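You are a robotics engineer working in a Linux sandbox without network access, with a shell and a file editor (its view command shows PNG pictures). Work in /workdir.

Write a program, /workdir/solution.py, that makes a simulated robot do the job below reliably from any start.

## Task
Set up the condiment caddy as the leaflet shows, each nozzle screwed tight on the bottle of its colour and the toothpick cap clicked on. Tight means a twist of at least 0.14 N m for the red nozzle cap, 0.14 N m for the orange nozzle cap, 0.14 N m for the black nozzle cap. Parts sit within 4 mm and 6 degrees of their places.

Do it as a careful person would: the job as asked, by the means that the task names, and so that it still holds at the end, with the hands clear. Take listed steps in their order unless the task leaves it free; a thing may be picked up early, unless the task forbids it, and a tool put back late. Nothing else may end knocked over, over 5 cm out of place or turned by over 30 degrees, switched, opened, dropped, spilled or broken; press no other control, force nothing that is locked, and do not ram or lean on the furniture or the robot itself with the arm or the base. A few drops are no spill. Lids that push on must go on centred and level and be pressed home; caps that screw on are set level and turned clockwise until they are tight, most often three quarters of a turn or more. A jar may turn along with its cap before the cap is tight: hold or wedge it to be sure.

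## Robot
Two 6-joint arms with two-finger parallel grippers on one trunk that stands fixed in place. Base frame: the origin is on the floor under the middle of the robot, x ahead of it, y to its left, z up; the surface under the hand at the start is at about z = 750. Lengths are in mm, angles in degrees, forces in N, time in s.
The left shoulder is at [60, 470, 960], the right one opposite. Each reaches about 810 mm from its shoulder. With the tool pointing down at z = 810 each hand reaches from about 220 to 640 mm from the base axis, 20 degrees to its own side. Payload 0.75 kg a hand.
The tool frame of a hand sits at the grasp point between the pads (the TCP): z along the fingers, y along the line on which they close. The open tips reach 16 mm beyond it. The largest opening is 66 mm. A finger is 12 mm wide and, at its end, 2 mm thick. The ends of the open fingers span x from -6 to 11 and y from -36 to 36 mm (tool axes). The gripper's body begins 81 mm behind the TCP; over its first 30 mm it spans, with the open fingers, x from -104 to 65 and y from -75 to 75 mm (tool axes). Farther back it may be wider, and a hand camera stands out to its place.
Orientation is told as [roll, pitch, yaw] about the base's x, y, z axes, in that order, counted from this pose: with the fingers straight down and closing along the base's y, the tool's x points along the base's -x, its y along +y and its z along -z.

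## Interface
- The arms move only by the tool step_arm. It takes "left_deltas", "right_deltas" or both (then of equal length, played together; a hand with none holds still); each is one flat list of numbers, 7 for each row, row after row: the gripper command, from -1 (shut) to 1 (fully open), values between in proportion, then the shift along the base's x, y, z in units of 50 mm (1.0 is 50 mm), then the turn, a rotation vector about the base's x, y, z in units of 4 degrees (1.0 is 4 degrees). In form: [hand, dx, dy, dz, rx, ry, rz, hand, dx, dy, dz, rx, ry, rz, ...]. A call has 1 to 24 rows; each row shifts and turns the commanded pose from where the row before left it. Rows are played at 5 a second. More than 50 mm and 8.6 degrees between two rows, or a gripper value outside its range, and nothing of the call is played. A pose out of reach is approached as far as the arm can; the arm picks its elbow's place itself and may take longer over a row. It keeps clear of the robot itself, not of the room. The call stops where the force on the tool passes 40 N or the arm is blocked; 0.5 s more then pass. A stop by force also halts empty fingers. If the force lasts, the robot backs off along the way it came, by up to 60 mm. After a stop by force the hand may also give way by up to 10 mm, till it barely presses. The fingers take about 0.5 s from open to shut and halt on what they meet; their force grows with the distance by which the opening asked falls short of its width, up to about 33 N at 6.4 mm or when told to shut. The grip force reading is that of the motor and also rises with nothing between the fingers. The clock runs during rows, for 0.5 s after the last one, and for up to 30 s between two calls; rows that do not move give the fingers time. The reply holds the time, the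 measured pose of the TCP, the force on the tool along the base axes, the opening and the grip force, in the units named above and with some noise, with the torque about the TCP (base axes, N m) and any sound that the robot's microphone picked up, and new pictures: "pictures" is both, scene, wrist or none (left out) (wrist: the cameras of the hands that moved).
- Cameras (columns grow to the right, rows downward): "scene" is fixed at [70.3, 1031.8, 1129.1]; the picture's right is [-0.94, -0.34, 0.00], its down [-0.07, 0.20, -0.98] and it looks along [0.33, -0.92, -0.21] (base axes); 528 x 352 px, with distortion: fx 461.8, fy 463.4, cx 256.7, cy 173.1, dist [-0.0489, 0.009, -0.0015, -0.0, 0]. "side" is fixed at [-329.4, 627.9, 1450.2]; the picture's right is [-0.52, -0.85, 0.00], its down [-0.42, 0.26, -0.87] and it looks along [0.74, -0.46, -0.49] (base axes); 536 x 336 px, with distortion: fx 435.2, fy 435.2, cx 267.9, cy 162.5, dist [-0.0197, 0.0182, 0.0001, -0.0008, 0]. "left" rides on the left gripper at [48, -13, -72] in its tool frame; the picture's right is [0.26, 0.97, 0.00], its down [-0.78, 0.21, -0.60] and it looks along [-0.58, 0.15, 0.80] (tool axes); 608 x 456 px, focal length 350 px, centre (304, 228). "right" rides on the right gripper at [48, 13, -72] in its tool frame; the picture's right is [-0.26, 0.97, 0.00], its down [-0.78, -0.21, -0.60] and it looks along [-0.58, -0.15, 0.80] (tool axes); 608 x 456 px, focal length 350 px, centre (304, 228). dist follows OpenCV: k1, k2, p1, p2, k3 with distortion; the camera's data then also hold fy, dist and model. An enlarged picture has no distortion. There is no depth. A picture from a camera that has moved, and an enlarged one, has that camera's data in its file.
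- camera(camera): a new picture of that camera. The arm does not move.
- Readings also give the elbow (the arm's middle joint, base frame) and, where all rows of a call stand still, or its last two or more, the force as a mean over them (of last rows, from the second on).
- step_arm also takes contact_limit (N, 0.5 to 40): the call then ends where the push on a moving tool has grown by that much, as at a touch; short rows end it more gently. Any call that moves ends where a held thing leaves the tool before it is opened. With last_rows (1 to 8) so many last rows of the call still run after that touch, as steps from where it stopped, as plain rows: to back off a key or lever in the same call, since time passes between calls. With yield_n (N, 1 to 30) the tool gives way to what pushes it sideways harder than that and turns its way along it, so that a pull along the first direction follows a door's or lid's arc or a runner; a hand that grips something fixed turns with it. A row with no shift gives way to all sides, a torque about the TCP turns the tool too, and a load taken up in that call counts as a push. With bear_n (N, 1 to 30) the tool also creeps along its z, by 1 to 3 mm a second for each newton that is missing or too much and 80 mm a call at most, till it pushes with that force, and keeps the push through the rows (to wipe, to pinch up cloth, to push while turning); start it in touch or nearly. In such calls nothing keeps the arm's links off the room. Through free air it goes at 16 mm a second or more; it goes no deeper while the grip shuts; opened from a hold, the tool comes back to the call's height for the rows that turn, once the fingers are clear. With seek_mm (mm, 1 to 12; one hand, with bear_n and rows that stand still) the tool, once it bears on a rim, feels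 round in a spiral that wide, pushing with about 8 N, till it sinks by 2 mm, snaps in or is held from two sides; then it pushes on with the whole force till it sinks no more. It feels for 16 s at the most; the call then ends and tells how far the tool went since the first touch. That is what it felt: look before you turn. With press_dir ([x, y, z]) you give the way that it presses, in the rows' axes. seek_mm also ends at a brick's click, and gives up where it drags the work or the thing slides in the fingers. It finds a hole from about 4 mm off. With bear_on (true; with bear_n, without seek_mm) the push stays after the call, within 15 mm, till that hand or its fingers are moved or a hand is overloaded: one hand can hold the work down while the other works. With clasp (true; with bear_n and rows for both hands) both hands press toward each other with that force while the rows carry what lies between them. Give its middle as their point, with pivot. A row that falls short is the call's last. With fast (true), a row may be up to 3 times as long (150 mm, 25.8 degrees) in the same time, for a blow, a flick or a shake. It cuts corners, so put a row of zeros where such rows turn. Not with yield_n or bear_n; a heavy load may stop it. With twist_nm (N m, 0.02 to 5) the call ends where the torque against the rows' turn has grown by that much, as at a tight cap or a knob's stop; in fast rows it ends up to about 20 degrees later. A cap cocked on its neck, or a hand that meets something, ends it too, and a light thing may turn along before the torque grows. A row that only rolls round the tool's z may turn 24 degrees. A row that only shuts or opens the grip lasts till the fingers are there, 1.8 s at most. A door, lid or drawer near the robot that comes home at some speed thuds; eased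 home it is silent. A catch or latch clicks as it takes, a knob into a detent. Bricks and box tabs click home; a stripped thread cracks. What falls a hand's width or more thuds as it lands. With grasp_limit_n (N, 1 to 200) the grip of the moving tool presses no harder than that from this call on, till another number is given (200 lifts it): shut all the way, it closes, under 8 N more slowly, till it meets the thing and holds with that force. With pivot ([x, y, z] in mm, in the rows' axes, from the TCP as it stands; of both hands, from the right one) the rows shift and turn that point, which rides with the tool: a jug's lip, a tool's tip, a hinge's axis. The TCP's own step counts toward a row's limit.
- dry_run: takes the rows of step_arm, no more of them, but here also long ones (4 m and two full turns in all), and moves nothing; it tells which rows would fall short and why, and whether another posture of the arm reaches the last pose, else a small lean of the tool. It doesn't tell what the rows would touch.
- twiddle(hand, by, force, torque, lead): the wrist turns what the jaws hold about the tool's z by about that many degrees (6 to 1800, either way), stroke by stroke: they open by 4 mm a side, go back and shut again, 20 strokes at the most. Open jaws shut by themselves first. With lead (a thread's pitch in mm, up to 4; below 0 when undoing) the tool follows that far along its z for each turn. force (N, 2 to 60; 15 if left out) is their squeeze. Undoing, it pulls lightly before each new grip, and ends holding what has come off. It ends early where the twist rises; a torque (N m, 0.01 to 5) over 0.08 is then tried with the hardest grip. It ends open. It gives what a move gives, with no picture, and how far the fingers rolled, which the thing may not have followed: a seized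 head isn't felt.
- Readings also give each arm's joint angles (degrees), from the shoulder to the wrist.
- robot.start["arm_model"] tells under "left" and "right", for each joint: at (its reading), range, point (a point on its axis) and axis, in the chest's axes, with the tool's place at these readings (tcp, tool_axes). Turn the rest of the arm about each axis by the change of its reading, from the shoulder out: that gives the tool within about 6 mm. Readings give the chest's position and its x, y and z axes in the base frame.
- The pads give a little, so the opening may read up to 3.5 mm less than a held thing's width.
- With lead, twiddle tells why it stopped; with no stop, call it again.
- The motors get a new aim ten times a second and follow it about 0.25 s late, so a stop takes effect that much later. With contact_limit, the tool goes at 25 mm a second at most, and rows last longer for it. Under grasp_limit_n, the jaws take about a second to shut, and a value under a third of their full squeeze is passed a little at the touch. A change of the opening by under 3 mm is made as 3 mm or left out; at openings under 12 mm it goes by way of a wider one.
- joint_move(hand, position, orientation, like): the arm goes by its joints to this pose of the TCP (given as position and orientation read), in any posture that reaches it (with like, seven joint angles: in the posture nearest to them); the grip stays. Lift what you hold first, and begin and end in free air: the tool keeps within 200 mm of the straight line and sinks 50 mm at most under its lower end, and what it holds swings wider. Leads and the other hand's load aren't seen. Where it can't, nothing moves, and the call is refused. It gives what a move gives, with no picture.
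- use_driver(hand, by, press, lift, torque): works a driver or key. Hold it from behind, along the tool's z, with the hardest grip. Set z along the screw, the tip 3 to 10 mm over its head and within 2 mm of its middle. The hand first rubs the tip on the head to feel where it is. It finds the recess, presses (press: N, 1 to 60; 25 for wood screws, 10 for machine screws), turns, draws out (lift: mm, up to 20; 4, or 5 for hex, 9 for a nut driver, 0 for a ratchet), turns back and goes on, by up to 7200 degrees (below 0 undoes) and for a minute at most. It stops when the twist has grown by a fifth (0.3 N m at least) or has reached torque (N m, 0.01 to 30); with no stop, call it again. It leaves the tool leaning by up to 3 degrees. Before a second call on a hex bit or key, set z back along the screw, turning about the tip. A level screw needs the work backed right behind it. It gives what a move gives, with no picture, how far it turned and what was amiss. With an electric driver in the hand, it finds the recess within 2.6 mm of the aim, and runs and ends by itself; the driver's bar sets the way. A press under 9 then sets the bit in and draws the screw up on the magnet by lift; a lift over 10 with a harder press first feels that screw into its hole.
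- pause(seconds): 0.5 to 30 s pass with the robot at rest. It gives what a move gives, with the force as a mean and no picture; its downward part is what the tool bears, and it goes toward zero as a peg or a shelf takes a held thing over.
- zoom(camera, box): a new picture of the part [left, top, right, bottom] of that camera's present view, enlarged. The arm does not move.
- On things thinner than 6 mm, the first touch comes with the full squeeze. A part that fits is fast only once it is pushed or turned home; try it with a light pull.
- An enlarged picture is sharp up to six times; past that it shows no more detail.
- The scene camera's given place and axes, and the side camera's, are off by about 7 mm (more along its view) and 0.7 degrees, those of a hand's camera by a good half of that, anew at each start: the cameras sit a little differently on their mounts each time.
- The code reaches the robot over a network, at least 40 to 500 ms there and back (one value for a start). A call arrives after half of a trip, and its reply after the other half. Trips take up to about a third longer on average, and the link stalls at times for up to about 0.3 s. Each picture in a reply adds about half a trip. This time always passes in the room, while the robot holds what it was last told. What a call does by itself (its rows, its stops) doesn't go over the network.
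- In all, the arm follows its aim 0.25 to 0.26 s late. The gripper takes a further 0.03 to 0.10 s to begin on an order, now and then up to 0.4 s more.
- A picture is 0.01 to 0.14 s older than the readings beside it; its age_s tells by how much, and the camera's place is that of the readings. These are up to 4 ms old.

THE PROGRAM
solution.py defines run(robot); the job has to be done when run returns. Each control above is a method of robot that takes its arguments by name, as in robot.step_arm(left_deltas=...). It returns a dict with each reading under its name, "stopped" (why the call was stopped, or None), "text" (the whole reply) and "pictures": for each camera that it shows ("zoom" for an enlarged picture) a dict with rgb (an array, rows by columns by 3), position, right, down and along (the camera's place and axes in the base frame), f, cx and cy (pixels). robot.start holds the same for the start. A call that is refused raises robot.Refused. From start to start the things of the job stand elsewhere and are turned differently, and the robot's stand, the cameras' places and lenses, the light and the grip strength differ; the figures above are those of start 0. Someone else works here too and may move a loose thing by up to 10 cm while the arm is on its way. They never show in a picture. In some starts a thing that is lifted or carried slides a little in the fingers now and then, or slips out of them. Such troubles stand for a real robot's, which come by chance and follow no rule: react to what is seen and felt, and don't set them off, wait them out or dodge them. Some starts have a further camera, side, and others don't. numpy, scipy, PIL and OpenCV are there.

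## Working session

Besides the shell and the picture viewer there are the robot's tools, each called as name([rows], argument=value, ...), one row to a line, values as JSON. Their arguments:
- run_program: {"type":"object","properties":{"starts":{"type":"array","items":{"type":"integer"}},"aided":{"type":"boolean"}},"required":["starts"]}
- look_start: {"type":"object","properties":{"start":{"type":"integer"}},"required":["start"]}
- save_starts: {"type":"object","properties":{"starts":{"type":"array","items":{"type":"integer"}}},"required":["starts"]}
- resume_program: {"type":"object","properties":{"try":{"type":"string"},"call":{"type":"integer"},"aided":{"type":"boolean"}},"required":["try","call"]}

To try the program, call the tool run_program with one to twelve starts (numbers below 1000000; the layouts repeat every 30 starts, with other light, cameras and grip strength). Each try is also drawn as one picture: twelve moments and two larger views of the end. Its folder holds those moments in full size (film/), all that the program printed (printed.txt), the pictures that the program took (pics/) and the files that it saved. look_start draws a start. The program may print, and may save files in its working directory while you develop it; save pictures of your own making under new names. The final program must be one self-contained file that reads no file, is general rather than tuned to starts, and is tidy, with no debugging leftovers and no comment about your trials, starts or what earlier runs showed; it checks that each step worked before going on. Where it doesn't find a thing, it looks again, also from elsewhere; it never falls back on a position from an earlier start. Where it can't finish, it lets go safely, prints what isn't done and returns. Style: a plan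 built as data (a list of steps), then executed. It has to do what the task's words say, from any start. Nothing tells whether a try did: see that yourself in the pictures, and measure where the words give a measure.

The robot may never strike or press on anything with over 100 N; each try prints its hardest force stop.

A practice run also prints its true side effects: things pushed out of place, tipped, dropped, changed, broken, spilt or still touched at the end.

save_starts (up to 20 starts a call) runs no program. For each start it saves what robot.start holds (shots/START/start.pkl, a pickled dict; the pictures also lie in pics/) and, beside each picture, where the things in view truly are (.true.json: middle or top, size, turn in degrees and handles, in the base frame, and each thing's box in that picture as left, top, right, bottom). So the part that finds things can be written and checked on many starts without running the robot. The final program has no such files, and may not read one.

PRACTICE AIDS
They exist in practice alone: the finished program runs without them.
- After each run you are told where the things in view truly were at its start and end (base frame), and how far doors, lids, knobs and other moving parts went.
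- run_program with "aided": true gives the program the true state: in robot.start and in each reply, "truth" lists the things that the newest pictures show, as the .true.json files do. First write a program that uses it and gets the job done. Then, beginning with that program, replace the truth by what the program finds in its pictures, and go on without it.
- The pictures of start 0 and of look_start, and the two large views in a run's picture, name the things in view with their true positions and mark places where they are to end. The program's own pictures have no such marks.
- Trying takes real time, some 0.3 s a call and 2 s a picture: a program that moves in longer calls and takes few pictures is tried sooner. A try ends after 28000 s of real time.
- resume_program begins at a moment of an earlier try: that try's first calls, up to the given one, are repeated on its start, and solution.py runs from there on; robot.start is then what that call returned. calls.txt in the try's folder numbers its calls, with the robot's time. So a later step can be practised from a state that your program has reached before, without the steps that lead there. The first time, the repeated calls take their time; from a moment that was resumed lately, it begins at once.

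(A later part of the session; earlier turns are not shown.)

```bash
cd /workdir; cat src/70_plan.py
```

```text
# ---------------------------------------------------------------- choosing grasps

STANDOFF = 50.0
TO_TAKE, TO_LEAVE = (20, 14, 9), (14, 9, 3)  # how much wider than a thing the fingers may open


@dataclass(eq=False)
class Grasp:
    """tool: the tool's pose in the thing's frame; point: where it holds the thing."""
    tool: np.ndarray
    point: np.ndarray
    width: float
    cost: float = 0.0

    @property
    def tilt(self):
        return angle(self.tool[:3, 2], -UP)


@dataclass
class Stance:
    """An arm with a grasp on a thing that is at a pose, its fingers opening so wide."""
    arm: Arm
    grasp: Grasp
    pose: np.ndarray
    opening: float
    cost: float

    @property
    def tool(self):
        return self.pose @ self.grasp.tool


def lying(thing):
    return thing.pose[2, 2] < 0.7


def grasps_of(rig, thing, fine):
    """Grasps that keep the hand clear of the thing itself and the fingertips above its foot."""
    itself = Obstacles([(part.shape, inverse(thing.pose) @ part.pose) for part in rig.riders(thing)])
    steepest, found = 150 if lying(thing) else 70, []
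    for grip, tilt in itertools.product(thing.grips, range(-steepest, steepest + 1, 5 if fine else 10)):
        point = np.array([grip.x, 0, grip.z])
        for bite in np.arange(grip.bite, 2.9, -0.5) if fine or grip.cost < 2 else ():
            T = pose(tool_axes(grip.spin, tilt * DEG), point) @ pose(p=(-PAD, 0, bite - TIP))
            centres, radii = hand_balls(T, grip.width + 10)
            gaps = itself.gaps(centres, radii, floor=False)
            if gaps[:FINGERS_END].min() > 2 and gaps[FINGERS_END:].min() > 3 and centres[:6, 2].min() > 2.5:
                found.append(Grasp(T, point, grip.width, grip.cost))
                break
    return found


def posture_cost(q):
    """Grows with a tilted tool, a stretched arm and joints near their ends."""
    _, wrist, T = chain(q)
    tilt = np.arccos(np.clip(-T[2, 2], -1, 1))
    room = np.minimum(q - JOINT_LOW, JOINT_HIGH - q)[3:] / DEG
    return (0.8 * (tilt / (50 * DEG)) ** 2 + max(0, norm(wrist) - LONGEST + 30) ** 2 / 900
            + (np.maximum(0, 1 - room / [50, 15, 35]) ** 2).sum() + 0.1 * abs(q[5]) + 0.1 * abs(q[3]))


def squeeze_cost(arm, q, opening, obstacles):
    """Grows as the hand comes near other things; infinite if it would touch them."""
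    centres, radii = arm.balls(q, opening)
    gaps, heights = obstacles.gaps(centres, radii, floor=False), centres[:, 2] - radii - TABLE
    fingers, body = gaps[:FINGERS_END].min(), np.minimum(gaps, heights)[FINGERS_END:].min()
    if min(fingers, heights.min()) < 2 or body < 3:
        return np.inf
    return 2.5 * max(0, 1 - fingers / 9) ** 2 + 3 * max(0, 1 - body / 18) ** 2


def best_stance(arm, grasp, poses, obstacles, rise, spares):
    """The best of the poses for coming in with open fingers and for rising with the thing."""
    reachable, best = [], None
    for P in poses:
        T = P @ grasp.tool
        q = arm.joints(T) if T[2, 2] < 0.05 else None
        if q is not None:
            reachable.append((posture_cost(q) + grasp.cost, P, T, q))
    for cost, P, T, q in sorted(reachable, key=lambda item: item[0]):
        for spare, extra in zip(spares, (0, 0.3, 1)):
            if best is not None and cost + extra >= best.cost:
                break
            opening = min(WIDEST, grasp.width + spare)
            tight = squeeze_cost(arm, q, opening, obstacles)
            if tight == np.inf or (best is not None and cost + extra + tight >= best.cost):
                continue
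            ways = [(arm.joints(shifted(T, way * share)), width) for share in (0.3, 0.6, 1)
                    for way, width in ((-STANDOFF * T[:3, 2], opening), (rise * UP, grasp.width))]
            if any(way is None or abs(way - q).max() > 50 * DEG for way, _ in ways):
                break
            tight = max([tight] + [squeeze_cost(arm, way, width, obstacles) for way, width in ways])
            if tight < np.inf and (best is None or cost + extra + tight < best.cost):
                best = Stance(arm, grasp, P, opening, cost + extra + tight)
    return best


def stances(rig, thing, T, among, rise, spares=TO_TAKE, strain=0.0):
    """For each (arm, grasp) that can hold the thing at a pose, the best way to do so.

    With strain, the fingers meet the thing askew by that angle and turn it as they take it.
    """
    obstacles, variants, found = rig.obstacles(but=[thing]), thing.variants(T), {}
    for arm, grasp in among:
        poses = variants if not strain else [
            turned(P, rz(turn), apply(P, grasp.point)) for P in variants for turn in (strain, -strain)]
        stance = best_stance(arm, grasp, poses, obstacles, rise, spares)
        if stance:
            found[arm, grasp] = stance
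    return found


def seats(rig, thing, among):
    return stances(rig, thing, thing.goal, among, thing.depth + 25, TO_LEAVE)


def lift_of(thing):
    """How far a thing is raised straight up to be free of what it stands in."""
    if near_seat(thing, thing.pose, 15):
        return max(30, thing.goal[2, 3] + thing.depth + 15 - thing.pose[2, 3])
    return 30


def cheapest(found, count=7):
    """Only the few best stances of each arm."""
    ranked = sorted(found, key=lambda key: found[key].cost)
    return [key for arm in dict.fromkeys(key[0] for key in ranked) for key in
            [key for key in ranked if key[0] is arm][:count]]


def free_spots(rig, thing, arms, count):
    """Roomy places on the table within reach of these arms."""
    spots = table_grid(rig.table[0] + 40, rig.table[1] - 40)[::2, ::2].reshape(-1, 3)
    room = rig.obstacles(but=[thing]).gaps(spots + 12 * UP, floor=False) - norm(thing.shape.high[:2])
    far = np.max([norm((spots - arm.shoulder)[:, :2]) for arm in arms], axis=0)
    score = (np.minimum(room, 75) - 0.25 * np.maximum(far - 540, 0) - 0.4 * np.maximum(380 - far, 0)
             - 0.02 * norm(spots - thing.middle) - 999 * (room < 9))
    chosen = []
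    for k in np.argsort(-score)[:2000]:
        if len(chosen) < count and room[k] >= 9 and all(norm(spots[k] - old) > 45 for old in chosen):
            chosen.append(spots[k])
    return chosen


def on_table(thing, T):
    return shifted(T, (TABLE - apply(T, thing.shape.corners)[:, 2].min()) * UP)


def put_stance(rig, arm, thing, grasp, spot, rest, yaw=None):
    """How to set a thing down; one that rights itself may be let go while it still leans."""
    leans = [0.0]
    if rest[2, 2] > 0.9 and thing.topple and grasp.tilt > 45 * DEG:
        leans = thing.topple * np.array([0.3, 0.65, 1])
    hinge = unit(np.cross(grasp.tool[:3, 2], -UP))
    obstacles, best = rig.obstacles(but=[thing]), None
    for lean in leans:
        poses = [on_table(thing, P @ pose(rot(lean * hinge)))
                 for a in (np.arange(0, thing.period or 0.1, 15 * DEG) if yaw is None else [yaw])
                 for P in thing.variants(pose(rz(a), spot) @ rest)]
        stance = best_stance(arm, grasp, poses, obstacles, 25, TO_LEAVE)
        if stance:
            stance.cost += 2 * lean ** 2
            best = stance if best is None or stance.cost < best.cost else best
    return best


def via_table(rig, thing, picks, places):
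    """The best way to stand the thing on the table where the next transfer seats it."""
    best, takers = (np.inf, None), cheapest(places)
    givers = cheapest({key: picks[key] for key in picks if key[1].tilt <= 65 * DEG + thing.topple})
    for giver, taker in itertools.product(rig.arms, repeat=2):
        first, second = ([key for key in keys if key[0] is arm]
                         for keys, arm in ((givers, giver), (takers, taker)))
        for spot in free_spots(rig, thing, [giver, taker], 5) if first and second else ():
            for yaw in np.arange(0, thing.period or 0.1, 15 * DEG):
                onward = stances(rig, thing, pose(rz(yaw), spot), second, 30)
                rest = min([5.0 if lying(thing) else np.inf] + [
                    stance.cost + places[key].cost for key, stance in onward.items()])
                for key in first:
                    if picks[key].cost + rest < best[0]:
                        put = put_stance(rig, giver, thing, key[1], spot, np.eye(4), yaw)
                        if put and picks[key].cost + put.cost + rest < best[0]:
                            best = picks[key].cost + put.cost + rest, (picks[key], put)
    return best


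def turn_round(rig, thing, picks, grasps):
    """The best way to lay a lying thing down again so that it can be stood up."""
    best = (np.inf, None)
    rest = pose(ry(angle(thing.pose[:3, 2], UP)), (-thing.shape.middle[2] / 3, 0, 0))
    righting = [grasp for grasp in grasps if grasp.tilt <= 55 * DEG + thing.topple]
    for arm in dict.fromkeys(key[0] for key in picks):
        for spot, yaw in itertools.product(free_spots(rig, thing, [arm], 3), np.arange(12) * 30 * DEG):
            laid = on_table(thing, pose(rz(yaw), spot) @ rest)
            onward = stances(rig, thing, laid, [(arm, grasp) for grasp in righting[::2]], 30)
            for key in cheapest(picks, 4) if onward else ():
                cost = 8 + picks[key].cost + min(stance.cost for stance in onward.values())
                if key[0] is arm and cost < best[0]:
                    put = put_stance(rig, arm, thing, key[1], spot, rest, yaw)
                    if put and cost + put.cost < best[0]:
                        best = cost + put.cost, (picks[key], put)
    return best


def hands_apart(first, second):
    """The least space between two hands that are both on a thing."""
    (a, ra), (b, rb) = (hand_balls(grasp.tool, grasp.width + 16) for grasp in (first, second))
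    return (cdist(a, b) - ra[:, None] - rb).min()


def meeting(thing, giver, given, taker, taken, obstacles):
    """The best place in the air for two hands to hold a thing, pointing at each other."""
    across = given.tool[:3, 2] - taken.tool[:3, 2]
    down = given.tool[:3, 2] + taken.tool[:3, 2] - 0.2 * UP if thing.topple is None else -UP
    down = unit(down - across * (across @ down) / (across @ across) * (thing.topple is None))
    across = unit(across - down * (across @ down))
    inward = np.array([0, -giver.side, 0])
    square = (np.array([inward, -UP, np.cross(inward, -UP)]).T
              @ np.array([across, down, np.cross(across, down)]))
    best = None
    for x, z, roll in itertools.product((330, 400), (960, 1030), (0, -25, -50)):
        R = ry(roll * DEG * (thing.topple is None)) @ square
        P, cost = pose(R, np.array([x, 0, z]) - R @ (given.point + taken.point) / 2), 0.0
        for arm, T in ((giver, P @ given.tool), (taker, P @ taken.tool)):
            q, away = arm.joints(T), arm.joints(shifted(T, -STANDOFF * T[:3, 2]))
            if q is None or away is None:
                break
            cost += 0.5 * posture_cost(q) + squeeze_cost(arm, q, WIDEST, obstacles)
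        else:
            if cost < (best.cost if best else np.inf):
                best = Stance(taker, taken, P, min(WIDEST, taken.width + 20), cost)
    return best


def via_hands(rig, thing, picks, places):
    """The best way to pass the thing to the other hand."""
    best, obstacles, tried = (np.inf, None), rig.obstacles(but=[thing]), 0
    pairs = [(pick.cost + place.cost, pick, place) for pick in picks.values()
             for place in places.values() if pick.arm is not place.arm]
    for cost, pick, place in sorted(pairs, key=lambda pair: pair[0])[:2500]:
        if cost + 1 >= best[0] or tried > 60:
            break
        for variant in thing.variants(np.eye(4))[::1 if thing.period else 6]:
            grasp = place.grasp
            taken = Grasp(variant @ grasp.tool, apply(variant, grasp.point), grasp.width)
            apart = hands_apart(pick.grasp, taken)
            total = cost + 4 * max(0, 1 - apart / 25) ** 2
            if apart >= 9 and total + 1 < best[0]:
                tried += 1
                meet = meeting(thing, pick.arm, pick.grasp, place.arm, taken, obstacles)
                if meet and total + meet.cost < best[0] and obstacles.gaps(
                        apply(meet.pose, thing.shape.skin)).min() > 25:
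                    best = total + meet.cost, (pick, meet)
    return best


def ways_on(rig, thing, picks, places, grasps):
    """The ways to go on from these picks: (cost, "seat" | "table" | "hands", pick, where to)."""
    ways = [(picks[key].cost + places[key].cost, "seat", picks[key], places[key])
            for key in picks if key in places]
    detours = [("hands", via_hands, places)]
    if thing.topple is not None:
        detours = [("table", via_table, places),
                   ("table", turn_round, grasps) if lying(thing) else detours[0]]
    for rank, (kind, detour, onward) in enumerate(detours):
        if min([way[0] for way in ways], default=np.inf) > 5 + 7 * rank:
            cost, found = detour(rig, thing, picks, onward)
            if found:
                ways.append((cost + 2 + 2 * rank, kind, *found))
    return ways


def racked(rig):
    """The things that stand in the rack."""
    rack = rig.things["rack"]
    return [thing for thing in (rig.things["handle"], rig.things["card"])
            if thing.pose is not None and rack.pose is not None and not rig.holder(thing)
            and not lying(thing) and norm(thing.pose[:3, 3] - rack.middle) < 45]


def handy(rig, thing):
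    """Whether a hand can take a thing squarely and with ease."""
    among = itertools.product(rig.arms, grasps_of(rig, thing, False))
    return any(stance.cost < 3 for stance in stances(rig, thing, thing.pose, among, 30).values())


def shift_rack(rig, T):
    """Notes a new pose of the rack, and so of what stands in it."""
    rack = rig.things["rack"]
    change = T @ inverse(rack.pose)
    for thing in [rack, *racked(rig)]:
        rig.move(thing, change @ thing.pose)


def plan_slide(rig, goal):
    """How to hold the rack by an end and slide it to a pose; None if there is no clear way."""
    rack, best = rig.things["rack"], (np.inf, None)
    parts = [rack, *racked(rig)]
    obstacles = rig.obstacles(but=parts)
    skin = np.vstack([apply(inverse(rack.pose) @ part.pose, part.shape.skin) for part in parts])
    ends = [Grasp(pose(tool_axes(0, tilt * DEG), point) @ pose(p=(-PAD, 0, -TIP)), point, 40)
            for tilt in range(-60, 61, 10) for x in (-61, 20)
            for point in [np.array([x, 0, 3.5 + 6 * abs(np.sin(tilt * DEG))])]]
    for stance in stances(rig, rack, rack.pose, itertools.product(rig.arms, ends), 0).values():
        arm, T = stance.arm, goal @ stance.grasp.tool
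        path = straight(arm, stance.tool, T, 20)
        if path and straight(arm, T, shifted(T, -STANDOFF * T[:3, 2])):
            cost = stance.cost + max(posture_cost(q) + squeeze_cost(arm, q, WIDEST, obstacles) for q in path)
            swept = np.vstack([apply(arm.tool(q) @ inverse(stance.grasp.tool), skin) for q in path])
            if cost < best[0] and obstacles.gaps(swept, floor=False).min() > 8:
                best = cost, stance
    return best[1]


def nearer_rack(rig):
    """The least shift and turn of the rack that makes its things handy; None if there is none."""
    rack = rig.things["rack"]
    start, middle = rack.pose, rack.middle
    inward = min(((arm.shoulder - middle) * (1 - UP) for arm in rig.arms), key=norm)
    for shift, turn in sorted(itertools.product(range(30, 200, 30), (0, -20, 20, -40, 40)),
                              key=lambda move: move[0] + 1.6 * abs(move[1])):
        goal = shifted(turned(start, rz(turn * DEG), middle), shift * unit(inward))
        shift_rack(rig, shifted(goal, -10 * unit(inward)))
        good = all(handy(rig, thing) for thing in racked(rig))
        shift_rack(rig, start)
        if good and plan_slide(rig, goal):
            return goal
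    return None


def plan_transfer(rig, thing):
    """The best next move for a thing; awkward grasps are tried only if plain ones fail."""
    ways, strains = [], () if thing in racked(rig) else (8, 15, 22, 30, 40, 50, 62)
    for level, strain in enumerate((0, 0, *strains)):
        if level < 2:
            grasps = grasps_of(rig, thing, level > 0)
            everyone = list(itertools.product(rig.arms, grasps))
            places = seats(rig, thing, everyone)
        picks = stances(rig, thing, thing.pose, everyone, lift_of(thing), TO_TAKE, strain * DEG)
        ways += [(cost + strain / 3, *way) for cost, *way in ways_on(rig, thing, picks, places, grasps)]
        if ways and min(way[0] for way in ways) < 9 + 2.5 * level:
            break
    if not ways:
        raise Trouble(f"no way is found to carry the {thing.name}")
    return min(ways, key=lambda way: way[0])


def plan_onward(rig, thing, arm):
    """The best next move for a thing as it really sits in a hand."""
    key = arm, Grasp(inverse(arm.hold), arm.grasp.point, arm.grasp.width)
    picks = {key: Stance(*key, thing.pose, arm.opening, 0.0)}
    with rig.lenient(1.5):
        ways = [(place.cost, "seat", place) for place in seats(rig, thing, [key]).values()]
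    for fine in (False, True):
        if min([way[0] for way in ways], default=np.inf) > 6 + 5 * fine:
            grasps = grasps_of(rig, thing, fine)
            places = seats(rig, thing, itertools.product(rig.arms, grasps))
            ways += [(cost + 2, kind, to) for cost, kind, _, to in ways_on(rig, thing, picks, places, grasps)]
    if not ways:
        raise Trouble(f"the {thing.name} cannot be carried on as it is held")
    return min(ways, key=lambda way: way[0])[1:]


def best_order(rig, things):
    """The order in which the things, once seated, are least in the way of those that follow."""
    kept = {thing: thing.pose for thing in things}

    @functools.cache
    def cost(thing, before):
        for other in things:
            other.pose = other.goal if other in before else kept[other]
        if thing.shape is NOZZLE:
            return plan_strokes(rig, thing)[0]
        near = min(rig.arms, key=lambda arm: norm(arm.shoulder - thing.middle))
        grasps = [grasp for grasp in grasps_of(rig, thing, False) if grasp.tool[0, 2] >= 0]
        places = seats(rig, thing, itertools.product(rig.arms, grasps))
        return min([30] + [place.cost + 4 * (place.arm is not near) for place in places.values()])

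    order = min(itertools.permutations(things), key=lambda order: sum(
        cost(thing, frozenset(order[:k])) for k, thing in enumerate(order)))
    for thing in things:
        thing.pose = kept[thing]
    return order


def plan_strokes(rig, nozzle):
    """The arm and the arc of tool poses with which a nozzle is best turned clockwise."""
    best, obstacles, grip = (99.0, None, None), rig.obstacles(but=[nozzle]), nozzle.grips[0]
    point = nozzle.goal[:3, 3] + (grip.z - 3) * UP
    for arm, tilt in itertools.product(rig.arms, range(-40, 66, 5)):
        tools = [pose(tool_axes(a * DEG, tilt * DEG), point) @ pose(p=(-PAD, 0, grip.bite - TIP))
                 for a in heading(point - arm.shoulder) / DEG + 180 * (tilt < 0) + np.arange(90, -91, -10)]
        joints = [arm.joints(T) for T in tools]
        costs = [np.inf if q is None else posture_cost(q)
                 + squeeze_cost(arm, q, grip.width + 12, obstacles) for q in joints]
        for first, last in itertools.combinations(range(len(tools)), 2):
            if not 3 <= last - first <= 12 or max(costs[first:last + 1]) == np.inf:
                continue
            if abs(np.diff(joints[first:last + 1], axis=0)).max() > 25 * DEG:
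                continue
            cost = max(costs[first:last + 1]) + 14 / (last - first)
            if cost < best[0] and all(arm.joints(shifted(T, -STANDOFF * T[:3, 2])) is not None
                                      for T in (tools[first], tools[last])):
                best = cost, arm, tools[first:last + 1]
    return best
```

```bash
cd /workdir; cat src/80_skills.py
```

```text
# ---------------------------------------------------------------- close looks

def least_support(thing):
    """The share of a thing's lines that a close view must show; ribs blur those of the chopsticks."""
    return 0.17 if thing.shape is BUNDLE else 0.27


def sight(rig, views, thing, spread):
    """A thing's pose as close views show it; None if too little of it is in view."""
    others, held = rig.placed([thing]), rig.holder(thing)
    slides = (0, -14, 14) if thing.shape is HANDLE and not (held or thing.seated) else (0,)
    for widening in (1, 3):
        found = max((fit(views, thing.shape, thing.pose @ pose(p=(x, 0, 0)), spread * widening, others,
                         worth=14) for x in slides), key=lambda found: found.support)
        if found.amount < 20 and widening == 1:
            return None
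        share, count = painted(views, thing, found.pose, others)
        coloured = held or share > 0.1 or count < 0.5
        if found.support > (least_support(thing) if coloured else 0.4) + 0.03 * widening:
            return found.pose
    if not thing.confirmed:
        raise Lost(thing)
    return None


def sight_standing(rig, views, thing):
    """Looks at a thing that stands or lies; returns its pose as these views show it."""
    lean = (1.2 if thing.topple is None and not (thing.seated or lying(thing)) else 0.25) * DEG
    size = thing.shape.radius if lying(thing) else norm(thing.shape.high[:2])
    yaw = np.clip(2.5 / size, 1 * DEG, 5 * DEG) * bool(thing.period or lying(thing))
    doubt = 0.5 if thing.seated else 1
    T = sight(rig, views, thing, freedom(3 * doubt, 1.2 * doubt, lean, yaw * doubt))
    if T is None:
        return thing.pose
    turn = rotvec(T[:3, :3] @ thing.pose[:3, :3].T)[2]
    shift = (apply(T, thing.shape.middle) - thing.middle) * (1 - UP)
    rig.move(thing, shifted(turned(thing.pose, rz(turn), thing.middle), shift))
    return T


def sight_load(rig, views, arm):
    """Measures how a thing sits in the fingers, in which it may have slid; tells whether it is seen."""
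    thing, T, point = arm.load, arm.tool(), apply(arm.hold, arm.grasp.point)
    square = turned(arm.hold, swing(arm.hold[:3, :3] @ arm.grasp.tool[:3, 1], np.eye(3)[1]), point)
    rig.move(thing, T @ shifted(square, -point * [0, 1, 0]))
    turns = T[:3, :3] * np.array([1, 3.5, 1]) * DEG
    swings = np.cross(turns.T, thing.middle - apply(thing.pose, arm.grasp.point)).T
    spread = np.block([[T[:3, :3] * [2, 0.7, 2], swings], [np.zeros((3, 3)), turns]])
    others, down = rig.placed([thing]), unit(np.cross(T[:3, 1], np.cross(T[:3, 1], UP)) + T[:3, 2] / 5)
    found = fit(views, thing.shape, thing.pose, spread, others, worth=14)
    if found.support < 0.55:
        slips = [shifted(turned(thing.pose, rot(T[:3, 1] * turn * DEG), T[:3, 3]), drop * down)
                 for turn in (0, -18, 18, -36, 36) for drop in (0, -10, 12, 24)]
        tries = [fit(views, thing.shape, P, 2.2 * spread, others, worth=14) for P in slips]
        best = max(tries, key=lambda tried: tried.support * min(tried.amount, 20 + found.amount / 3))
        found = best if best.support > max(found.support + 0.08, 0.36) else found
    seen = found.support > least_support(thing) and found.amount > 20
    rig.move(thing, found.pose if seen else thing.pose)
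    arm.hold = inverse(T) @ thing.pose
    return seen


def distance(thing, A, B):
    """How far any part of a thing is from one pose to another."""
    return norm(apply(A, thing.shape.corners) - apply(thing.nearest(B, A), thing.shape.corners)).max()


def watch(rig, worker, thing):
    """Posts the other hand where it sees a thing from the side; returns it, or None."""
    arm, points = rig.other(worker), np.vstack([thing.mouth, thing.dots()])
    blinds = Obstacles([*rig.room.items(), *rig.placed([thing])], worker.balls(worker.q, worker.opening))
    own = unit((worker.tool() @ worker.mount)[:3, 3] - thing.middle)

    def merit(q):
        eye = (arm.tool(q) @ arm.mount)[:3, 3]
        way = unit(eye - thing.middle)
        rays = points + np.linspace(0.04, 0.9, 16)[:, None, None] * (eye - points)
        seen = (blinds.gaps(rays.reshape(-1, 3)).reshape(16, -1) > 0).all(axis=0)
        broadside = abs(way @ thing.pose[:3, 1]) if thing.period == np.pi else norm(way[:2])
        return ((0.3 + seen[:4].mean()) * (0.1 + seen[4:].mean()) * (0.2 + broadside)
                * (0.2 + norm(np.cross(way, own))))

    choices = viewpoints(rig, arm, thing.middle, (270, 400), 50, 1.25, 55) if arm.load is None else []
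    for q in sorted(choices, key=merit)[:-4:-1]:
        if rig.route(arm, q):
            rig.travel(arm, q, 6)
            return arm
    return None


def look_on(rig, arm, watcher, thing):
    """The view of a hand at work on a thing, and that of its watcher if it has one."""
    around = np.vstack([apply(T, thing.shape.corners) for T in (thing.pose, shifted(thing.goal, -45 * UP))])
    return [rig.snap(arm)] + ([rig.snap(watcher, around)] if watcher else [])


# ---------------------------------------------------------------- taking and leaving

def stand_off(rig, arm, T, distances=(90, 70, STANDOFF, 35, 20)):
    """The farthest clear pose straight behind a tool pose."""
    obstacles = rig.obstacles()
    for length in distances:
        back = shifted(T, -length * T[:3, 2])
        path = straight(arm, T, back, 20)
        if path and min(rig.gap(arm, q, obstacles, arm.grip) for q in path[len(path) // 2:]) > (
                8 if length > STANDOFF else -5):
            return back
    raise Trouble(f"the {arm.name} hand has no room")


def close_in(rig, arm, thing, P, tool, sighting):
    """Brings open fingers onto a thing, looking at it on the way; None if it has moved.

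    P is the thing's pose, in the one of its like turns to which the tool's pose refers.
    """
    expected = thing.pose
    relative = inverse(expected) @ P @ tool
    rig.travel(arm, arm.joints(stand_off(rig, arm, P @ tool), True))
    for length in (22, 0):
        rig.learn(arm)
        T = sighting(rig, [rig.snap(arm)], thing) @ relative
        if distance(thing, thing.pose, expected) > 9:
            return None
        if length and rig.glide(arm, shifted(T, -length * T[:3, 2]), 70, 3):
            raise Trouble(f"the {arm.name} hand met something near the {thing.name}")
    rig.settle(arm, T, -10 * T[:3, 2], 1.8)
    return T


def shut_on(rig, arm, thing, grasp, T):
    """Grips a thing with the tool near T, and notes how it sits in the fingers."""
    miss = apply(inverse(T), arm.tool()[:3, 3])
    rig.open(arm, 0, grasp_limit_n=200)
    if not arm.holds(grasp.width):
        raise Lost(thing)
    if not rig.holder(thing):
        thing.taken_from = thing.pose
    arm.load, arm.grasp, arm.hold = thing, grasp, shifted(inverse(grasp.tool), -miss * [1, 0, 1])
    thing.seated, thing.confirmed, thing.fastened, thing.turned = False, False, False, 0
    rig.move(thing, arm.tool() @ arm.hold)


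def take(rig, thing, stance):
    """Picks a thing up."""
    arm, rise = stance.arm, lift_of(thing)
    park(rig, rig.other(arm))
    arm.grip = stance.opening
    T = close_in(rig, arm, thing, stance.pose, stance.grasp.tool, sight_standing)
    if T is not None:
        shut_on(rig, arm, thing, stance.grasp, T)
        rig.glide(arm, shifted(T, rise * UP), 60, 2)
        rig.learn(arm, 0.7)
        sight_load(rig, [rig.snap(arm)], arm)


def let_go(rig, arm, opening, pressing=True):
    """Opens the fingers without a jolt and draws them back."""
    arm.aim = arm.q if pressing else arm.aim
    arm.sense, arm.push = np.zeros(6), np.zeros(6)
    rig.play(arm, [arm.aim], 60)
    arm.load = None
    rig.open(arm, max(opening, arm.opening + 6))
    rig.glide(arm, stand_off(rig, arm, arm.tool(arm.aim), (STANDOFF, 35, 20, 10)), 60, 1)


def hover(rig, arm, T, rise):
    """Carries the load to above a tool pose."""
    park(rig, rig.other(arm))
    for height in (rise + 25, rise):
        q = arm.joints(shifted(T, height * UP), True)
        if q is not None:
            rig.travel(arm, q)
            rig.learn(arm)
            return
    raise Trouble(f"the {arm.name} arm cannot reach")


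def put(rig, thing, stance):
    """Sets a thing down on the table."""
    arm = stance.arm
    hover(rig, arm, stance.tool, 25)
    rig.glide(arm, shifted(stance.tool, 14 * UP), 60, 2)
    rig.learn(arm)
    sight_load(rig, [rig.snap(arm)], arm)
    P = stance.tool @ arm.hold
    if stance.pose[2, 2] > 0.999:
        P = turned(P, swing(P[:3, 2], UP), P[:3, 3])
    rig.glide(arm, shifted(on_table(thing, P), -3.5 * UP) @ inverse(arm.hold), 25, 2)
    P = thing.pose
    if not lying(thing):
        P = turned(P, swing(P[:3, 2], UP), min(apply(P, thing.shape.corners), key=lambda point: point[2]))
    let_go(rig, arm, stance.opening)
    rig.move(thing, on_table(thing, P))
    sight_standing(rig, [rig.snap(arm)], thing)


def slide_rack(rig, goal):
    """Slides the rack over the table, with what stands in it."""
    rack, stance = rig.things["rack"], plan_slide(rig, goal)
    if stance is None:
        raise Trouble("no way is found to slide the rack")
    arm = stance.arm
    park(rig, rig.other(arm))
    arm.grip = stance.opening
    T = close_in(rig, arm, rack, stance.pose, stance.grasp.tool, sight_standing)
    if T is None:
        return
    rig.open(arm, 0, grasp_limit_n=200)
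    if arm.opening < 24:
        raise Lost(rack)
    if rack.taken_from is None:
        rack.taken_from = rack.pose
    hold = inverse(arm.tool()) @ rack.pose
    rig.glide(arm, shifted(goal @ inverse(rack.pose) @ T, 2 * UP), 40, 2)
    P = arm.tool() @ hold
    shift_rack(rig, pose(rz(heading(P[:3, 0])), [*P[:2, 3], TABLE]))
    let_go(rig, arm, WIDEST)
    sight_standing(rig, [rig.snap(arm)], rack)


def fetch(rig, thing):
    """Picks a thing up, or first draws the rack in which it stands within easy reach."""
    goal = nearer_rack(rig) if thing in racked(rig) and not handy(rig, thing) else None
    if goal is None:
        take(rig, thing, plan_transfer(rig, thing)[2])
    else:
        slide_rack(rig, goal)


def hand_over(rig, thing, stance):
    """Passes a thing to the other hand."""
    taker, giver = stance.arm, rig.other(stance.arm)
    park(rig, taker)
    q = giver.joints(stance.pose @ inverse(giver.hold), True)
    rig.travel(giver, q, 6)
    sight_load(rig, [rig.snap(giver)], giver)

    def sighting(rig, views, thing):
        seen = None
        with contextlib.suppress(Lost):
            seen = sight(rig, views, thing, freedom(2.5, 2.5, 1.2 * DEG, 1.2 * DEG))
        return thing.pose if seen is None else seen

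    taker.grip = stance.opening
    T = close_in(rig, taker, thing, thing.pose, stance.grasp.tool, sighting)
    shut_on(rig, taker, thing, stance.grasp, T)
    let_go(rig, giver, giver.grasp.width + 22)
    park(rig, giver)
    sight_load(rig, [rig.snap(taker)], taker)


# ---------------------------------------------------------------- seating

def misfit(thing, base, T):
    """How far a pose is from the seat: sideways, upward, and as an angle."""
    local = inverse(base @ thing.seat) @ T
    return (norm(apply(local, thing.shape.middle)[:2]), local[2, 3],
            norm(rotvec(thing.nearest(local, np.eye(4))[:3, :3])))


def line_up(rig, arm, watcher, like):
    """Looks at the load and at its base; returns the tool pose that seats it, or None."""
    thing = arm.load
    views = look_on(rig, arm, watcher, thing)
    if not sight_load(rig, views, arm):
        return None
    seat = sight_standing(rig, views, thing.base) @ thing.seat
    return thing.nearest(seat, like) @ inverse(arm.hold)


def height_over(arm, T):
    """How far the load is above where it would be with the tool at T."""
    return (arm.tool() @ arm.hold - T @ arm.hold)[2, 3]


def wiggle(rig, arm, T, reach, newtons=6):
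    """Rubs the load round on what it rests on, over its seat, while pressing it down."""
    T = shifted(T, height_over(arm, T) * UP)
    point, twist = (T @ arm.hold)[:3, 3], reach / 200 * bool(arm.load.period)
    path = []
    for k, a in enumerate(np.arange(1, 17) * np.pi / 4):
        radius = reach * np.sin(np.pi * (k + 1) / 16) ** 0.5
        ripple = turned(T, rz(twist * np.sin(1.5 * a)), point)
        path += [arm.joints(shifted(ripple, [radius * np.cos(a), radius * np.sin(a), 0]), True)]
    if all(q is not None for q in path):
        arm.bear(arm.hold[:3, 3], newtons)
        rig.send(arm, [arm.command_for(q) for q in path])
        arm.push = np.zeros(6)


def lower(rig, arm, T, height, reaches):
    """Lowers the load toward a height over its seat; tells whether it got near that."""
    rig.glide(arm, shifted(T, height * UP), 35, 1)
    for reach in (*reaches, None):
        if height_over(arm, T) < max(height + 4, 2):
            return True
        if reach:
            wiggle(rig, arm, T, reach)
    return False


def insert(rig, arm, watcher, T, like, allowance):
    """One try at lowering the load into its seat; returns the tool pose there if it got in."""
    thing, depth, snaps = arm.load, arm.load.depth, rig.snaps
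    threaded, loosely = thing.shape is NOZZLE, thing.shape is BUNDLE
    room = 8 if threaded else 6
    rig.settle(arm, shifted(T, (depth + room) * UP), 10 * UP, thing.slack, arm.hold[:3, 3], room=room - 2)
    if lower(rig, arm, T, max(depth - 8, -2), (1.5, 2.5, 3.5)) and depth > 8:
        lower(rig, arm, T, 2 if loosely else -2, (1.0, 2.0))
    thing.fastened = thing.shape is JAR_CAP and rig.snaps > snaps
    if thing.fastened or (threaded and height_over(arm, T) < 3):
        return T
    T = line_up(rig, arm, watcher, like)
    if T is not None:
        aside, above, turn = misfit(thing, T @ arm.hold @ inverse(thing.seat), thing.pose)
        if (above < max(2.5, depth / 2 - 3) and aside < 3 + allowance + 4 * loosely
                and turn < (4 + allowance) * DEG):
            return T
    return None


def seat(rig, thing, stance):
    """Lowers a thing into its seat and leaves it there."""
    arm, watcher, T, loosely = stance.arm, None, None, thing.shape is BUNDLE
    hover(rig, arm, stance.tool, thing.depth + 25)
    for attempt in range(7):
        over = thing.nearest(thing.goal, stance.pose) @ inverse(arm.hold)
        rig.glide(arm, shifted(over, (thing.depth + 18) * UP), 60, 2)
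        rig.learn(arm)
        if attempt == 6:
            raise Trouble(f"the {thing.name} does not go in")
        if watcher is None and (attempt or thing.topple is None):
            watcher = watch(rig, arm, thing)
        T = line_up(rig, arm, watcher, stance.pose)
        if T is not None and norm(T[:3, 3] - stance.tool[:3, 3]) > 20:
            raise Trouble(f"the {thing.name} or its seat has shifted")
        if T is not None:
            T = insert(rig, arm, watcher, T, stance.pose, attempt / 2)
        if T is not None:
            break
    if thing.shape is JAR_CAP and not thing.fastened:
        thing.fastened = press_home(rig, arm, arm.hold[:3, 3], (8, 12, 15, 18, 21))
    if loosely:
        rig.settle(arm, shifted(T, UP), 6 * UP, 1.2, arm.hold[:3, 3])
    let_go(rig, arm, stance.opening, not loosely)
    rig.move(thing, shifted(thing.nearest(thing.goal, thing.pose), -thing.sink * thing.fastened * UP))
    confirm(rig, [] if loosely else look_on(rig, arm, watcher, thing), thing)


def check_seat(rig, views, thing):
    """Notes whether views show a thing in its seat."""
    base = sight_standing(rig, views, thing.base)
    T = sight(rig, views, thing, freedom(1.5, 2, 2 * DEG, 2 * DEG * bool(thing.period)))
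    if T is None:
        T = base @ inverse(thing.base.pose) @ thing.pose
    aside, above, turn = misfit(thing, base, T)
    down = above < 3 and turn < (7.5 if thing.period else 5.5) * DEG
    thing.seated = down and aside < (3 if thing.shape is BUNDLE else 3.3)
    T = thing.base.pose @ inverse(base) @ T
    if down:
        T = turned(T, swing(T[:3, 2], UP), apply(T, thing.shape.middle))
        T[2, 3] = np.clip(T[2, 3], thing.goal[2, 3] - thing.sink, thing.goal[2, 3])
    rig.move(thing, T)


def confirm(rig, views, thing):
    """Checks that a thing is in its seat; in doubt, with a second look from all round."""
    with contextlib.suppress(Lost):
        if views:
            check_seat(rig, views, thing)
            if thing.seated:
                return
    check_seat(rig, views_around(rig, np.vstack([thing.mouth] * 4 + [thing.dots()]), 2), thing)
```

```bash
cd /workdir; cat src/65_search.py src/85_fasten.py src/90_job.py
```

```text
# ---------------------------------------------------------------- looking for things

SURE = 0.22


def view_from(rig, arm, q):
    rig.travel(arm, q, 6)
    return rig.snap(arm)


def survey(rig, views, count=6):
    """Adds views of those parts of the table that have been seen least."""
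    cells = box(np.arange(220, 790, 40), np.arange(-560, 430, 40), [TABLE + 20])

    def shows(view):
        pixels, depth = view.project(cells)
        seen = view.inside(pixels, 20) & (depth > 0) & view.clear(cells)
        return seen * np.minimum(1, 430 / norm(cells - view.camera[:3, 3])) ** 3

    for arm in [arm for arm in rig.arms if arm.load is None]:
        park(rig, rig.other(arm))
        views.append(rig.snap(arm))
        choices = []
        for target in RANDOM.permutation(cells[cells[:, 1] * arm.side > -150])[:120]:
            for q in viewpoints(rig, arm, target, (290, 420), 1):
                view = copy.copy(views[-1])
                view.camera, view.screens = arm.tool(q) @ arm.mount, arm.fingers(arm.tool(q), arm.opening)
                choices.append((q, shows(view)))
        known = sum(map(shows, views))
        chosen = []
        for _ in range(count):
            q, seen = max(choices, key=lambda choice: choice[1] @ (1 + known) ** -2.0)
            choices = [choice for choice in choices if abs(choice[0] - q).max() > 12 * DEG]
            chosen.append(q)
            known = known + seen
        for q in sorted(chosen, key=lambda q: q[0] * arm.side):
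            views.append(view_from(rig, arm, q))


def views_around(rig, points, count, distances=(230, 360)):
    """Views of some points from different sides; so many by each free hand."""
    target, placed = (points.min(axis=0) + points.max(axis=0)) / 2, rig.placed()
    views, known = [], np.zeros(len(points))

    def merit(choice):
        _, eye, seen = choice
        apart = min([1] + [angle(eye - target, view.camera[:3, 3] - target) for view in views])
        return (0.05 + (seen / (1 + known)).mean()) * apart

    for arm in [arm for arm in rig.arms if arm.load is None]:
        park(rig, rig.other(arm))
        choices = [(q, eye, unhidden(points, eye, placed))
                   for q in viewpoints(rig, arm, target, distances, 30)
                   for eye in [(arm.tool(q) @ arm.mount)[:3, 3]]]
        for _ in range(min(count, len(choices))):
            q, _, seen = max(choices, key=merit)
            views.append(view_from(rig, arm, q))
            known += seen
    return views


def near_seat(thing, T, reach):
    """Whether a pose is about over the thing's seat."""
    return (thing.base is not None and thing.base.pose is not None
            and norm(T[:2, 3] - thing.goal[:2, 3]) < reach)


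def recognise_card(rig, views):
    """Finds the card beside the handle, and with it the rack in which both stand."""
    handle, card = rig.things["handle"], rig.things["card"]
    places = [P @ inverse(HANDLE_IN_RACK) @ CARD_IN_RACK for P in handle.variants(handle.pose)]
    merit, T = best_supported(rig, views, card, places, 3)
    if merit > SURE / 3:
        card.pose, rig.things["rack"].pose = T, T @ inverse(CARD_IN_RACK)


def recognise(rig, views, thing, rests, area=None):
    """Notes where the views show a thing; tells whether they do."""
    merit, T = detect(rig, views, thing, rests, area)
    if thing.shape is LEAFLET and T is not None and merit < 0.35:
        beside = [T @ pose(p=(x, 0, 0)) for x in range(-160, 161, 20)]
        merit, T = best_supported(rig, views, thing, beside, 12)
    if thing.last_seen is not None:
        likely = [P for P in (thing.last_seen, thing.taken_from) if P is not None]
        if near_seat(thing, thing.last_seen, 25):
            likely.append(thing.goal)
        merit, T = max((merit, T), best_supported(rig, views, thing, likely), key=lambda item: item[0])
        thing.confirmed = T is not None and distance(thing, T, thing.last_seen) < 5
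    if merit < SURE * (0.5 if thing.shape is LEAFLET else 1):
        return False
    rig.move(thing, T)
    if thing.shape is LEAFLET:
        rig.room[LEAFLET_STAND] = T @ inverse(pose(LEAFLET_LEAN))
    if thing.shape is HANDLE and rig.things["card"].taken_from is None and not lying(thing):
        recognise_card(rig, views)
    return True


def look_round(rig):
    """Calibrates the arms and finds all things."""
    views = calibrate(rig)
    for _ in range(3):
        survey(rig, views)
        rig.table = table_corners(views)
        rig.room[WALL] = pose(p=(0, min(-600, rig.table[0][1]), 0))
        missing = [thing for thing in rig.things.values()
                   if thing.pose is None and not recognise(rig, views, thing, thing.rests)]
        if not any(thing.grips for thing in missing):
            break
    rig.unknown = []


def locate(rig, thing):
    """Looks for a thing again: around where it was last seen, then on the whole table."""
    rests, views = (*thing.rests, *thing.falls), []
    for reach in (130, 220, None) if thing.last_seen is not None else (None,):
        area = None
        if thing.last_seen is not None:
            near = np.r_[apply(thing.last_seen, thing.shape.middle)[:2], TABLE]
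            wary = box((-130, 130), (-130, 130), (0, min(thing.shape.high[2], 125)))
            rig.unknown = [(Shape([wary], step=999), pose(p=near))]
        if reach is None:
            survey(rig, views)
        else:
            around = near + box((-0.6, 0, 0.6), (-0.6, 0, 0.6), [15 / reach]) * reach
            views += views_around(rig, around, 2, (130 + reach, 230 + reach))
            area = near[:2] - reach - thing.shape.radius / 2, near[:2] + reach + thing.shape.radius / 2
        rig.unknown = []
        if views and recognise(rig, views, thing, rests, area):
            if near_seat(thing, thing.pose, 9) and abs(thing.pose[2, 3] - thing.goal[2, 3]) < 9:
                check_seat(rig, views, thing)
            return
    raise Trouble(f"the {thing.name} is not to be found")


def take_stock(rig):
    """Looks over the table for whether the loose things still are where they were."""
    views = []
    survey(rig, views, 4)
    for thing in rig.things.values():
        if thing.grips and thing.pose is not None and not thing.seated and not rig.holder(thing):
            if clearest(views, thing, thing.pose, rig.placed([thing]), 1) and best_supported(
                    rig, views, thing, [thing.pose])[0] < SURE / 2:
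                rig.forget(thing)
                locate(rig, thing)


# ---------------------------------------------------------------- pressing home and screwing tight

PITCH, THREAD = 4.0, 540  # mm for each turn, and degrees until a nozzle is down
SQUEEZE = 19  # N: fingers that grip no harder slip on a tight nozzle before its thread suffers
TIGHT = 0.18  # N m
PLAY = 4.5 * DEG  # how far a bottle can turn in its pocket


def press_home(rig, arm, point, forces):
    """Presses straight down, harder and harder, with a point on the tool; tells whether it clicked."""
    arm.aim, snaps = arm.q, rig.snaps
    for newtons in forces:
        arm.bear(point, newtons)
        if rig.play(arm, [arm.aim], 25, 2) or rig.snaps > snaps:
            break
    return rig.snaps > snaps


def sight_cap(rig, views, cap):
    """Looks at a cap on its neck; returns its pose as these views show it."""
    base = sight_standing(rig, views, cap.base)
    T = sight(rig, views, cap, freedom(0.8, 1.5, 1.2 * DEG))
    if T is None:
        return cap.pose
    rig.move(cap, cap.base.pose @ inverse(base) @ T)
    return T


def click(rig, cap):
    """Presses a cap that lies on its jar home with the fingertips."""
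    top = cap.shape.high * UP
    pokes = [Grasp(pose(tool_axes(0, tilt * DEG), top) @ pose(p=(-PAD, 0, -TIP)), top, 0)
             for tilt in range(-60, 61, 10)]
    found = stances(rig, cap, cap.pose, itertools.product(rig.arms, pokes), 10, (0,))
    if not found:
        raise Trouble(f"no way is found to press the {cap.name}")
    stance = min(found.values(), key=lambda stance: stance.cost)
    park(rig, rig.other(stance.arm))
    stance.arm.grip = 0
    if close_in(rig, stance.arm, cap, stance.pose, stance.grasp.tool, sight_cap) is not None:
        clicked = press_home(rig, stance.arm, (PAD, 0, TIP), (10, 16, 22, 27, 32))
        let_go(rig, stance.arm, 20)
        confirm(rig, [rig.snap(stance.arm)], cap)
        cap.fastened = cap.seated and (clicked or misfit(cap, cap.base.pose, cap.pose)[1] < -cap.sink / 2)


def askew(bottle):
    return wrap(heading(bottle.pose[:3, 0]) - heading(bottle.goal[:3, 0]), bottle.period)


def square_up(rig, arm, bottle):
    """Turns a bottle that has followed its nozzle back to stand square in its pocket."""
    rig.move(bottle, bottle.pose @ pose(rz(-PLAY - askew(bottle))))
    for _ in range(3):
        sight_standing(rig, [rig.snap(arm)], bottle)
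        if abs(askew(bottle)) < 2.5 * DEG:
            return
        back = rz(np.clip(-0.75 * askew(bottle), -PLAY, PLAY))
        rig.glide(arm, turned(arm.tool(arm.aim), back, bottle.middle), 35, 1)
        rig.move(bottle, bottle.pose @ pose(back))


def screw(rig, nozzle):
    """Turns a nozzle clockwise, stroke by stroke, until it is down and resists."""
    _, arm, tools = plan_strokes(rig, nozzle)
    if arm is None:
        raise Trouble(f"no way is found to turn the {nozzle.name}")
    planned, opening = nozzle.goal[:3, 3] - 3 * UP, nozzle.grips[0].width + 13

    def arc(T, steps, lead=0.0):
        path = [arm.joints(shifted(tool, T[:3, 3] - planned - k * lead * UP), True)
                for k, tool in enumerate(tools[:steps + 1])]
        if any(q is None for q in path):
            raise Trouble(f"the {arm.name} arm cannot reach")
        return path

    park(rig, rig.other(arm))
    arm.grip, most = opening, len(tools) - 1
    T = close_in(rig, arm, nozzle, np.eye(4), shifted(tools[-1], nozzle.pose[:3, 3] - planned), sight_cap)
    if T is None:
        return
    rig.learn(arm, 0.6)
    T, steps, firm = nozzle.pose, most, 0
    for _ in range(THREAD // (10 * most) + 7):
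        if rig.play(arm, arc(T, steps)[::-1], 100, 2):
            raise Trouble(f"the {arm.name} hand was stopped at the {nozzle.name}")
        rig.learn(arm, 0.8)
        T = sight_cap(rig, [rig.snap(arm)], nozzle)
        rig.settle(arm, arm.tool(arc(T, 0)[0]), -8 * tools[0][:3, 2], 1.6, tries=2)
        rig.open(arm, 0, grasp_limit_n=SQUEEZE)
        if not arm.holds(nozzle.grips[0].width):
            raise Lost(nozzle)
        left, before = THREAD - nozzle.turned, arm.tool()
        steps = int(np.clip(round(left / 10 + 2.5), 3, most))
        lead = PITCH / 360 * np.clip(left / steps, 0, 10)
        arm.bear((PAD, 0, 0), 2.5)
        resisted = rig.play(arm, arc(T, steps, lead)[1:], 100, 2, twist_nm=TIGHT)
        turn = -rotvec(arm.tool()[:3, :3] @ before[:3, :3].T)[2] / DEG
        nozzle.turned, steps = nozzle.turned + turn, int(np.clip(round(turn / 10), 0, most))
        twisted(rig, arm, nozzle, resisted)
        arm.push = np.zeros(6)
        T = shifted(T, -lead * steps * UP)
        rig.move(nozzle, shifted(nozzle.pose, -lead * steps * UP))
        firm += nozzle.turned > THREAD + (-15 if resisted else 10)
        if (firm > 1 and resisted) or firm > 2:
            square_up(rig, arm, nozzle.base)
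            break
        rig.open(arm, opening)
    let_go(rig, arm, opening)
    sight_cap(rig, [rig.snap(arm)], nozzle)
    down = -misfit(nozzle, nozzle.base.pose, nozzle.pose)[1] / nozzle.sink
    if down < 0.6:
        nozzle.turned = THREAD * max(0, down)
        raise Trouble(f"the {nozzle.name} has not gone down")
    nozzle.fastened = abs(askew(nozzle.base)) < PLAY


def twisted(*a):
    pass


# ---------------------------------------------------------------- the job

PLAN = [  # the leaflet's steps; the things of one step may come in any order
    ("back row", ["pot", "cup", "tissue box"]),
    ("lid on the pot", ["lid"]),
    ("front row", ["red bottle", "orange bottle", "black bottle", "jar"]),
    ("nozzles screwed on", ["red nozzle", "orange nozzle", "black nozzle"]),
    ("cap clicked on", ["jar cap"]),
    ("handle in its slot", ["handle"]),
    ("table number in the handle", ["card"]),
    ("chopsticks in the cup", ["chopsticks"]),
    ("empty rack left where it stood", ["rack"])]


def withdraw(rig, arm):
    """Opens an empty hand and takes it up and away."""
    arm.load = None
    if arm.grip < arm.opening + 3:
        rig.open(arm, arm.opening + 14)
    for way in (-STANDOFF * arm.tool()[:3, 2], 60 * UP):
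        T = shifted(arm.tool(arm.aim), way)
        if T[2, 3] < TABLE + 260 and straight(arm, arm.tool(arm.aim), T) and rig.glide(arm, T):
            return


def put_away(rig, arm):
    """Leaves what a hand holds on the table, standing or lying."""
    thing = arm.load
    grasp = Grasp(inverse(arm.hold), arm.grasp.point, arm.grasp.width)
    rests = [np.eye(4), *(rest for rest in (*thing.rests, *thing.falls) if rest[2, 2] < 0.7),
             pose(thing.pose[:3, :3], -thing.pose[:3, :3] @ thing.shape.middle)]
    for rest, spot in itertools.product(rests, free_spots(rig, thing, [arm], 6)):
        for yaw in np.arange(0, 360, 30):
            stance = put_stance(rig, arm, thing, grasp, spot, rest, yaw * DEG)
            if stance:
                return put(rig, thing, stance)
    raise Trouble(f"no place is found to leave the {thing.name}")


def recover(rig, trouble, bumped):
    """Gets ready to go on after something went wrong."""
    rig.unknown = NOT_YET_SEEN if rig.table is None else []
    for arm in rig.arms:
        arm.push = np.zeros(6)
        if arm.load is None or not arm.holds(arm.grasp.width):
            withdraw(rig, arm)
    if isinstance(trouble, Lost) and not rig.holder(trouble.thing):
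        rig.forget(trouble.thing)
    if bumped:
        take_stock(rig)


def done(thing):
    if thing.shape is RACK:
        return thing.taken_from is None or (
            thing.pose is not None and distance(thing, thing.pose, thing.taken_from) < 20)
    return thing.seated and thing.due and (thing.fastened or not thing.sink)


def advance(rig, thing):
    """Makes the next move toward having a thing in its seat, and fast there."""
    arm = rig.holder(thing)
    lost = [other for other in (*thing.bases, thing) if other.pose is None]
    laden = [other for other in rig.arms if other.load not in (None, thing)]
    if laden:
        put_away(rig, laden[0])
    elif lost:
        locate(rig, lost[0])
    elif thing.shape is RACK:
        slide_rack(rig, thing.taken_from)
    elif not thing.due:
        advance(rig, thing.base)
    elif thing.seated:
        (screw if thing.shape is NOZZLE else click)(rig, thing)
    elif arm is None:
        fetch(rig, thing)
    else:
        kind, stance = plan_onward(rig, thing, arm)
        {"seat": seat, "table": put, "hands": hand_over}[kind](rig, thing, stance)


def persist(rig, action, finished, patience=6):
    """Repeats an action until it has had its effect, recovering from troubles in between."""
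    trouble, bumps, allowed = None, rig.bumps, rig.bumps + 3
    for _ in range(25):
        try:
            if trouble:
                bumped, bumps = rig.bumps > bumps, rig.bumps
                recover(rig, trouble, bumped)
            if finished() or patience == 0 or rig.bumps >= allowed:
                return
            trouble = None
            action()
        except Trouble as latest:
            print(f"Trouble: {latest}.")
            trouble, patience = latest, max(patience - 1, 0)


def free_hands(rig):
    for arm in rig.arms:
        persist(rig, lambda: put_away(rig, arm), lambda: arm.load is None, 2)


def inspect(rig, things):
    """Looks over the caddy for whether these things still are in their seats."""
    things = [thing for thing in things if thing.seated]
    views = views_around(rig, np.vstack([thing.dots(15) for thing in things]), 3, (280, 380)) if things else []
    for thing in things:
        if thing.pose is not None and thing.base.pose is not None:
            try:
                confirm(rig, views, thing)
            except Lost as lost:
                rig.forget(lost.thing)


def carry_out(rig, things):
    """Does one of the leaflet's steps."""
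    things = [thing for thing in things if not done(thing)]
    if len(things) > 1 and all(thing.base.pose is not None and thing.pose is not None for thing in things):
        things = best_order(rig, things)
    for thing in things:
        if thing.due:
            persist(rig, lambda: advance(rig, thing), lambda: done(thing))
            free_hands(rig)


def run(robot):
    rig = Rig(robot)
    steps = [(name, [rig.things[thing] for thing in things]) for name, things in PLAN]
    parts = [thing for _, things in steps for thing in things]
    persist(rig, lambda: look_round(rig), lambda: rig.table is not None, 3)
    for _ in range(3 if rig.table is not None else 0):
        for _, things in steps:
            carry_out(rig, things)
        with contextlib.suppress(Trouble):
            inspect(rig, parts)
        if all(map(done, parts)):
            break
    for arm in rig.arms:
        with contextlib.suppress(Trouble):
            park(rig, arm)
    for name, things in steps:
        for thing in itertools.filterfalse(done, things):
            print(f"Not done: {name} ({thing.name}).")
```

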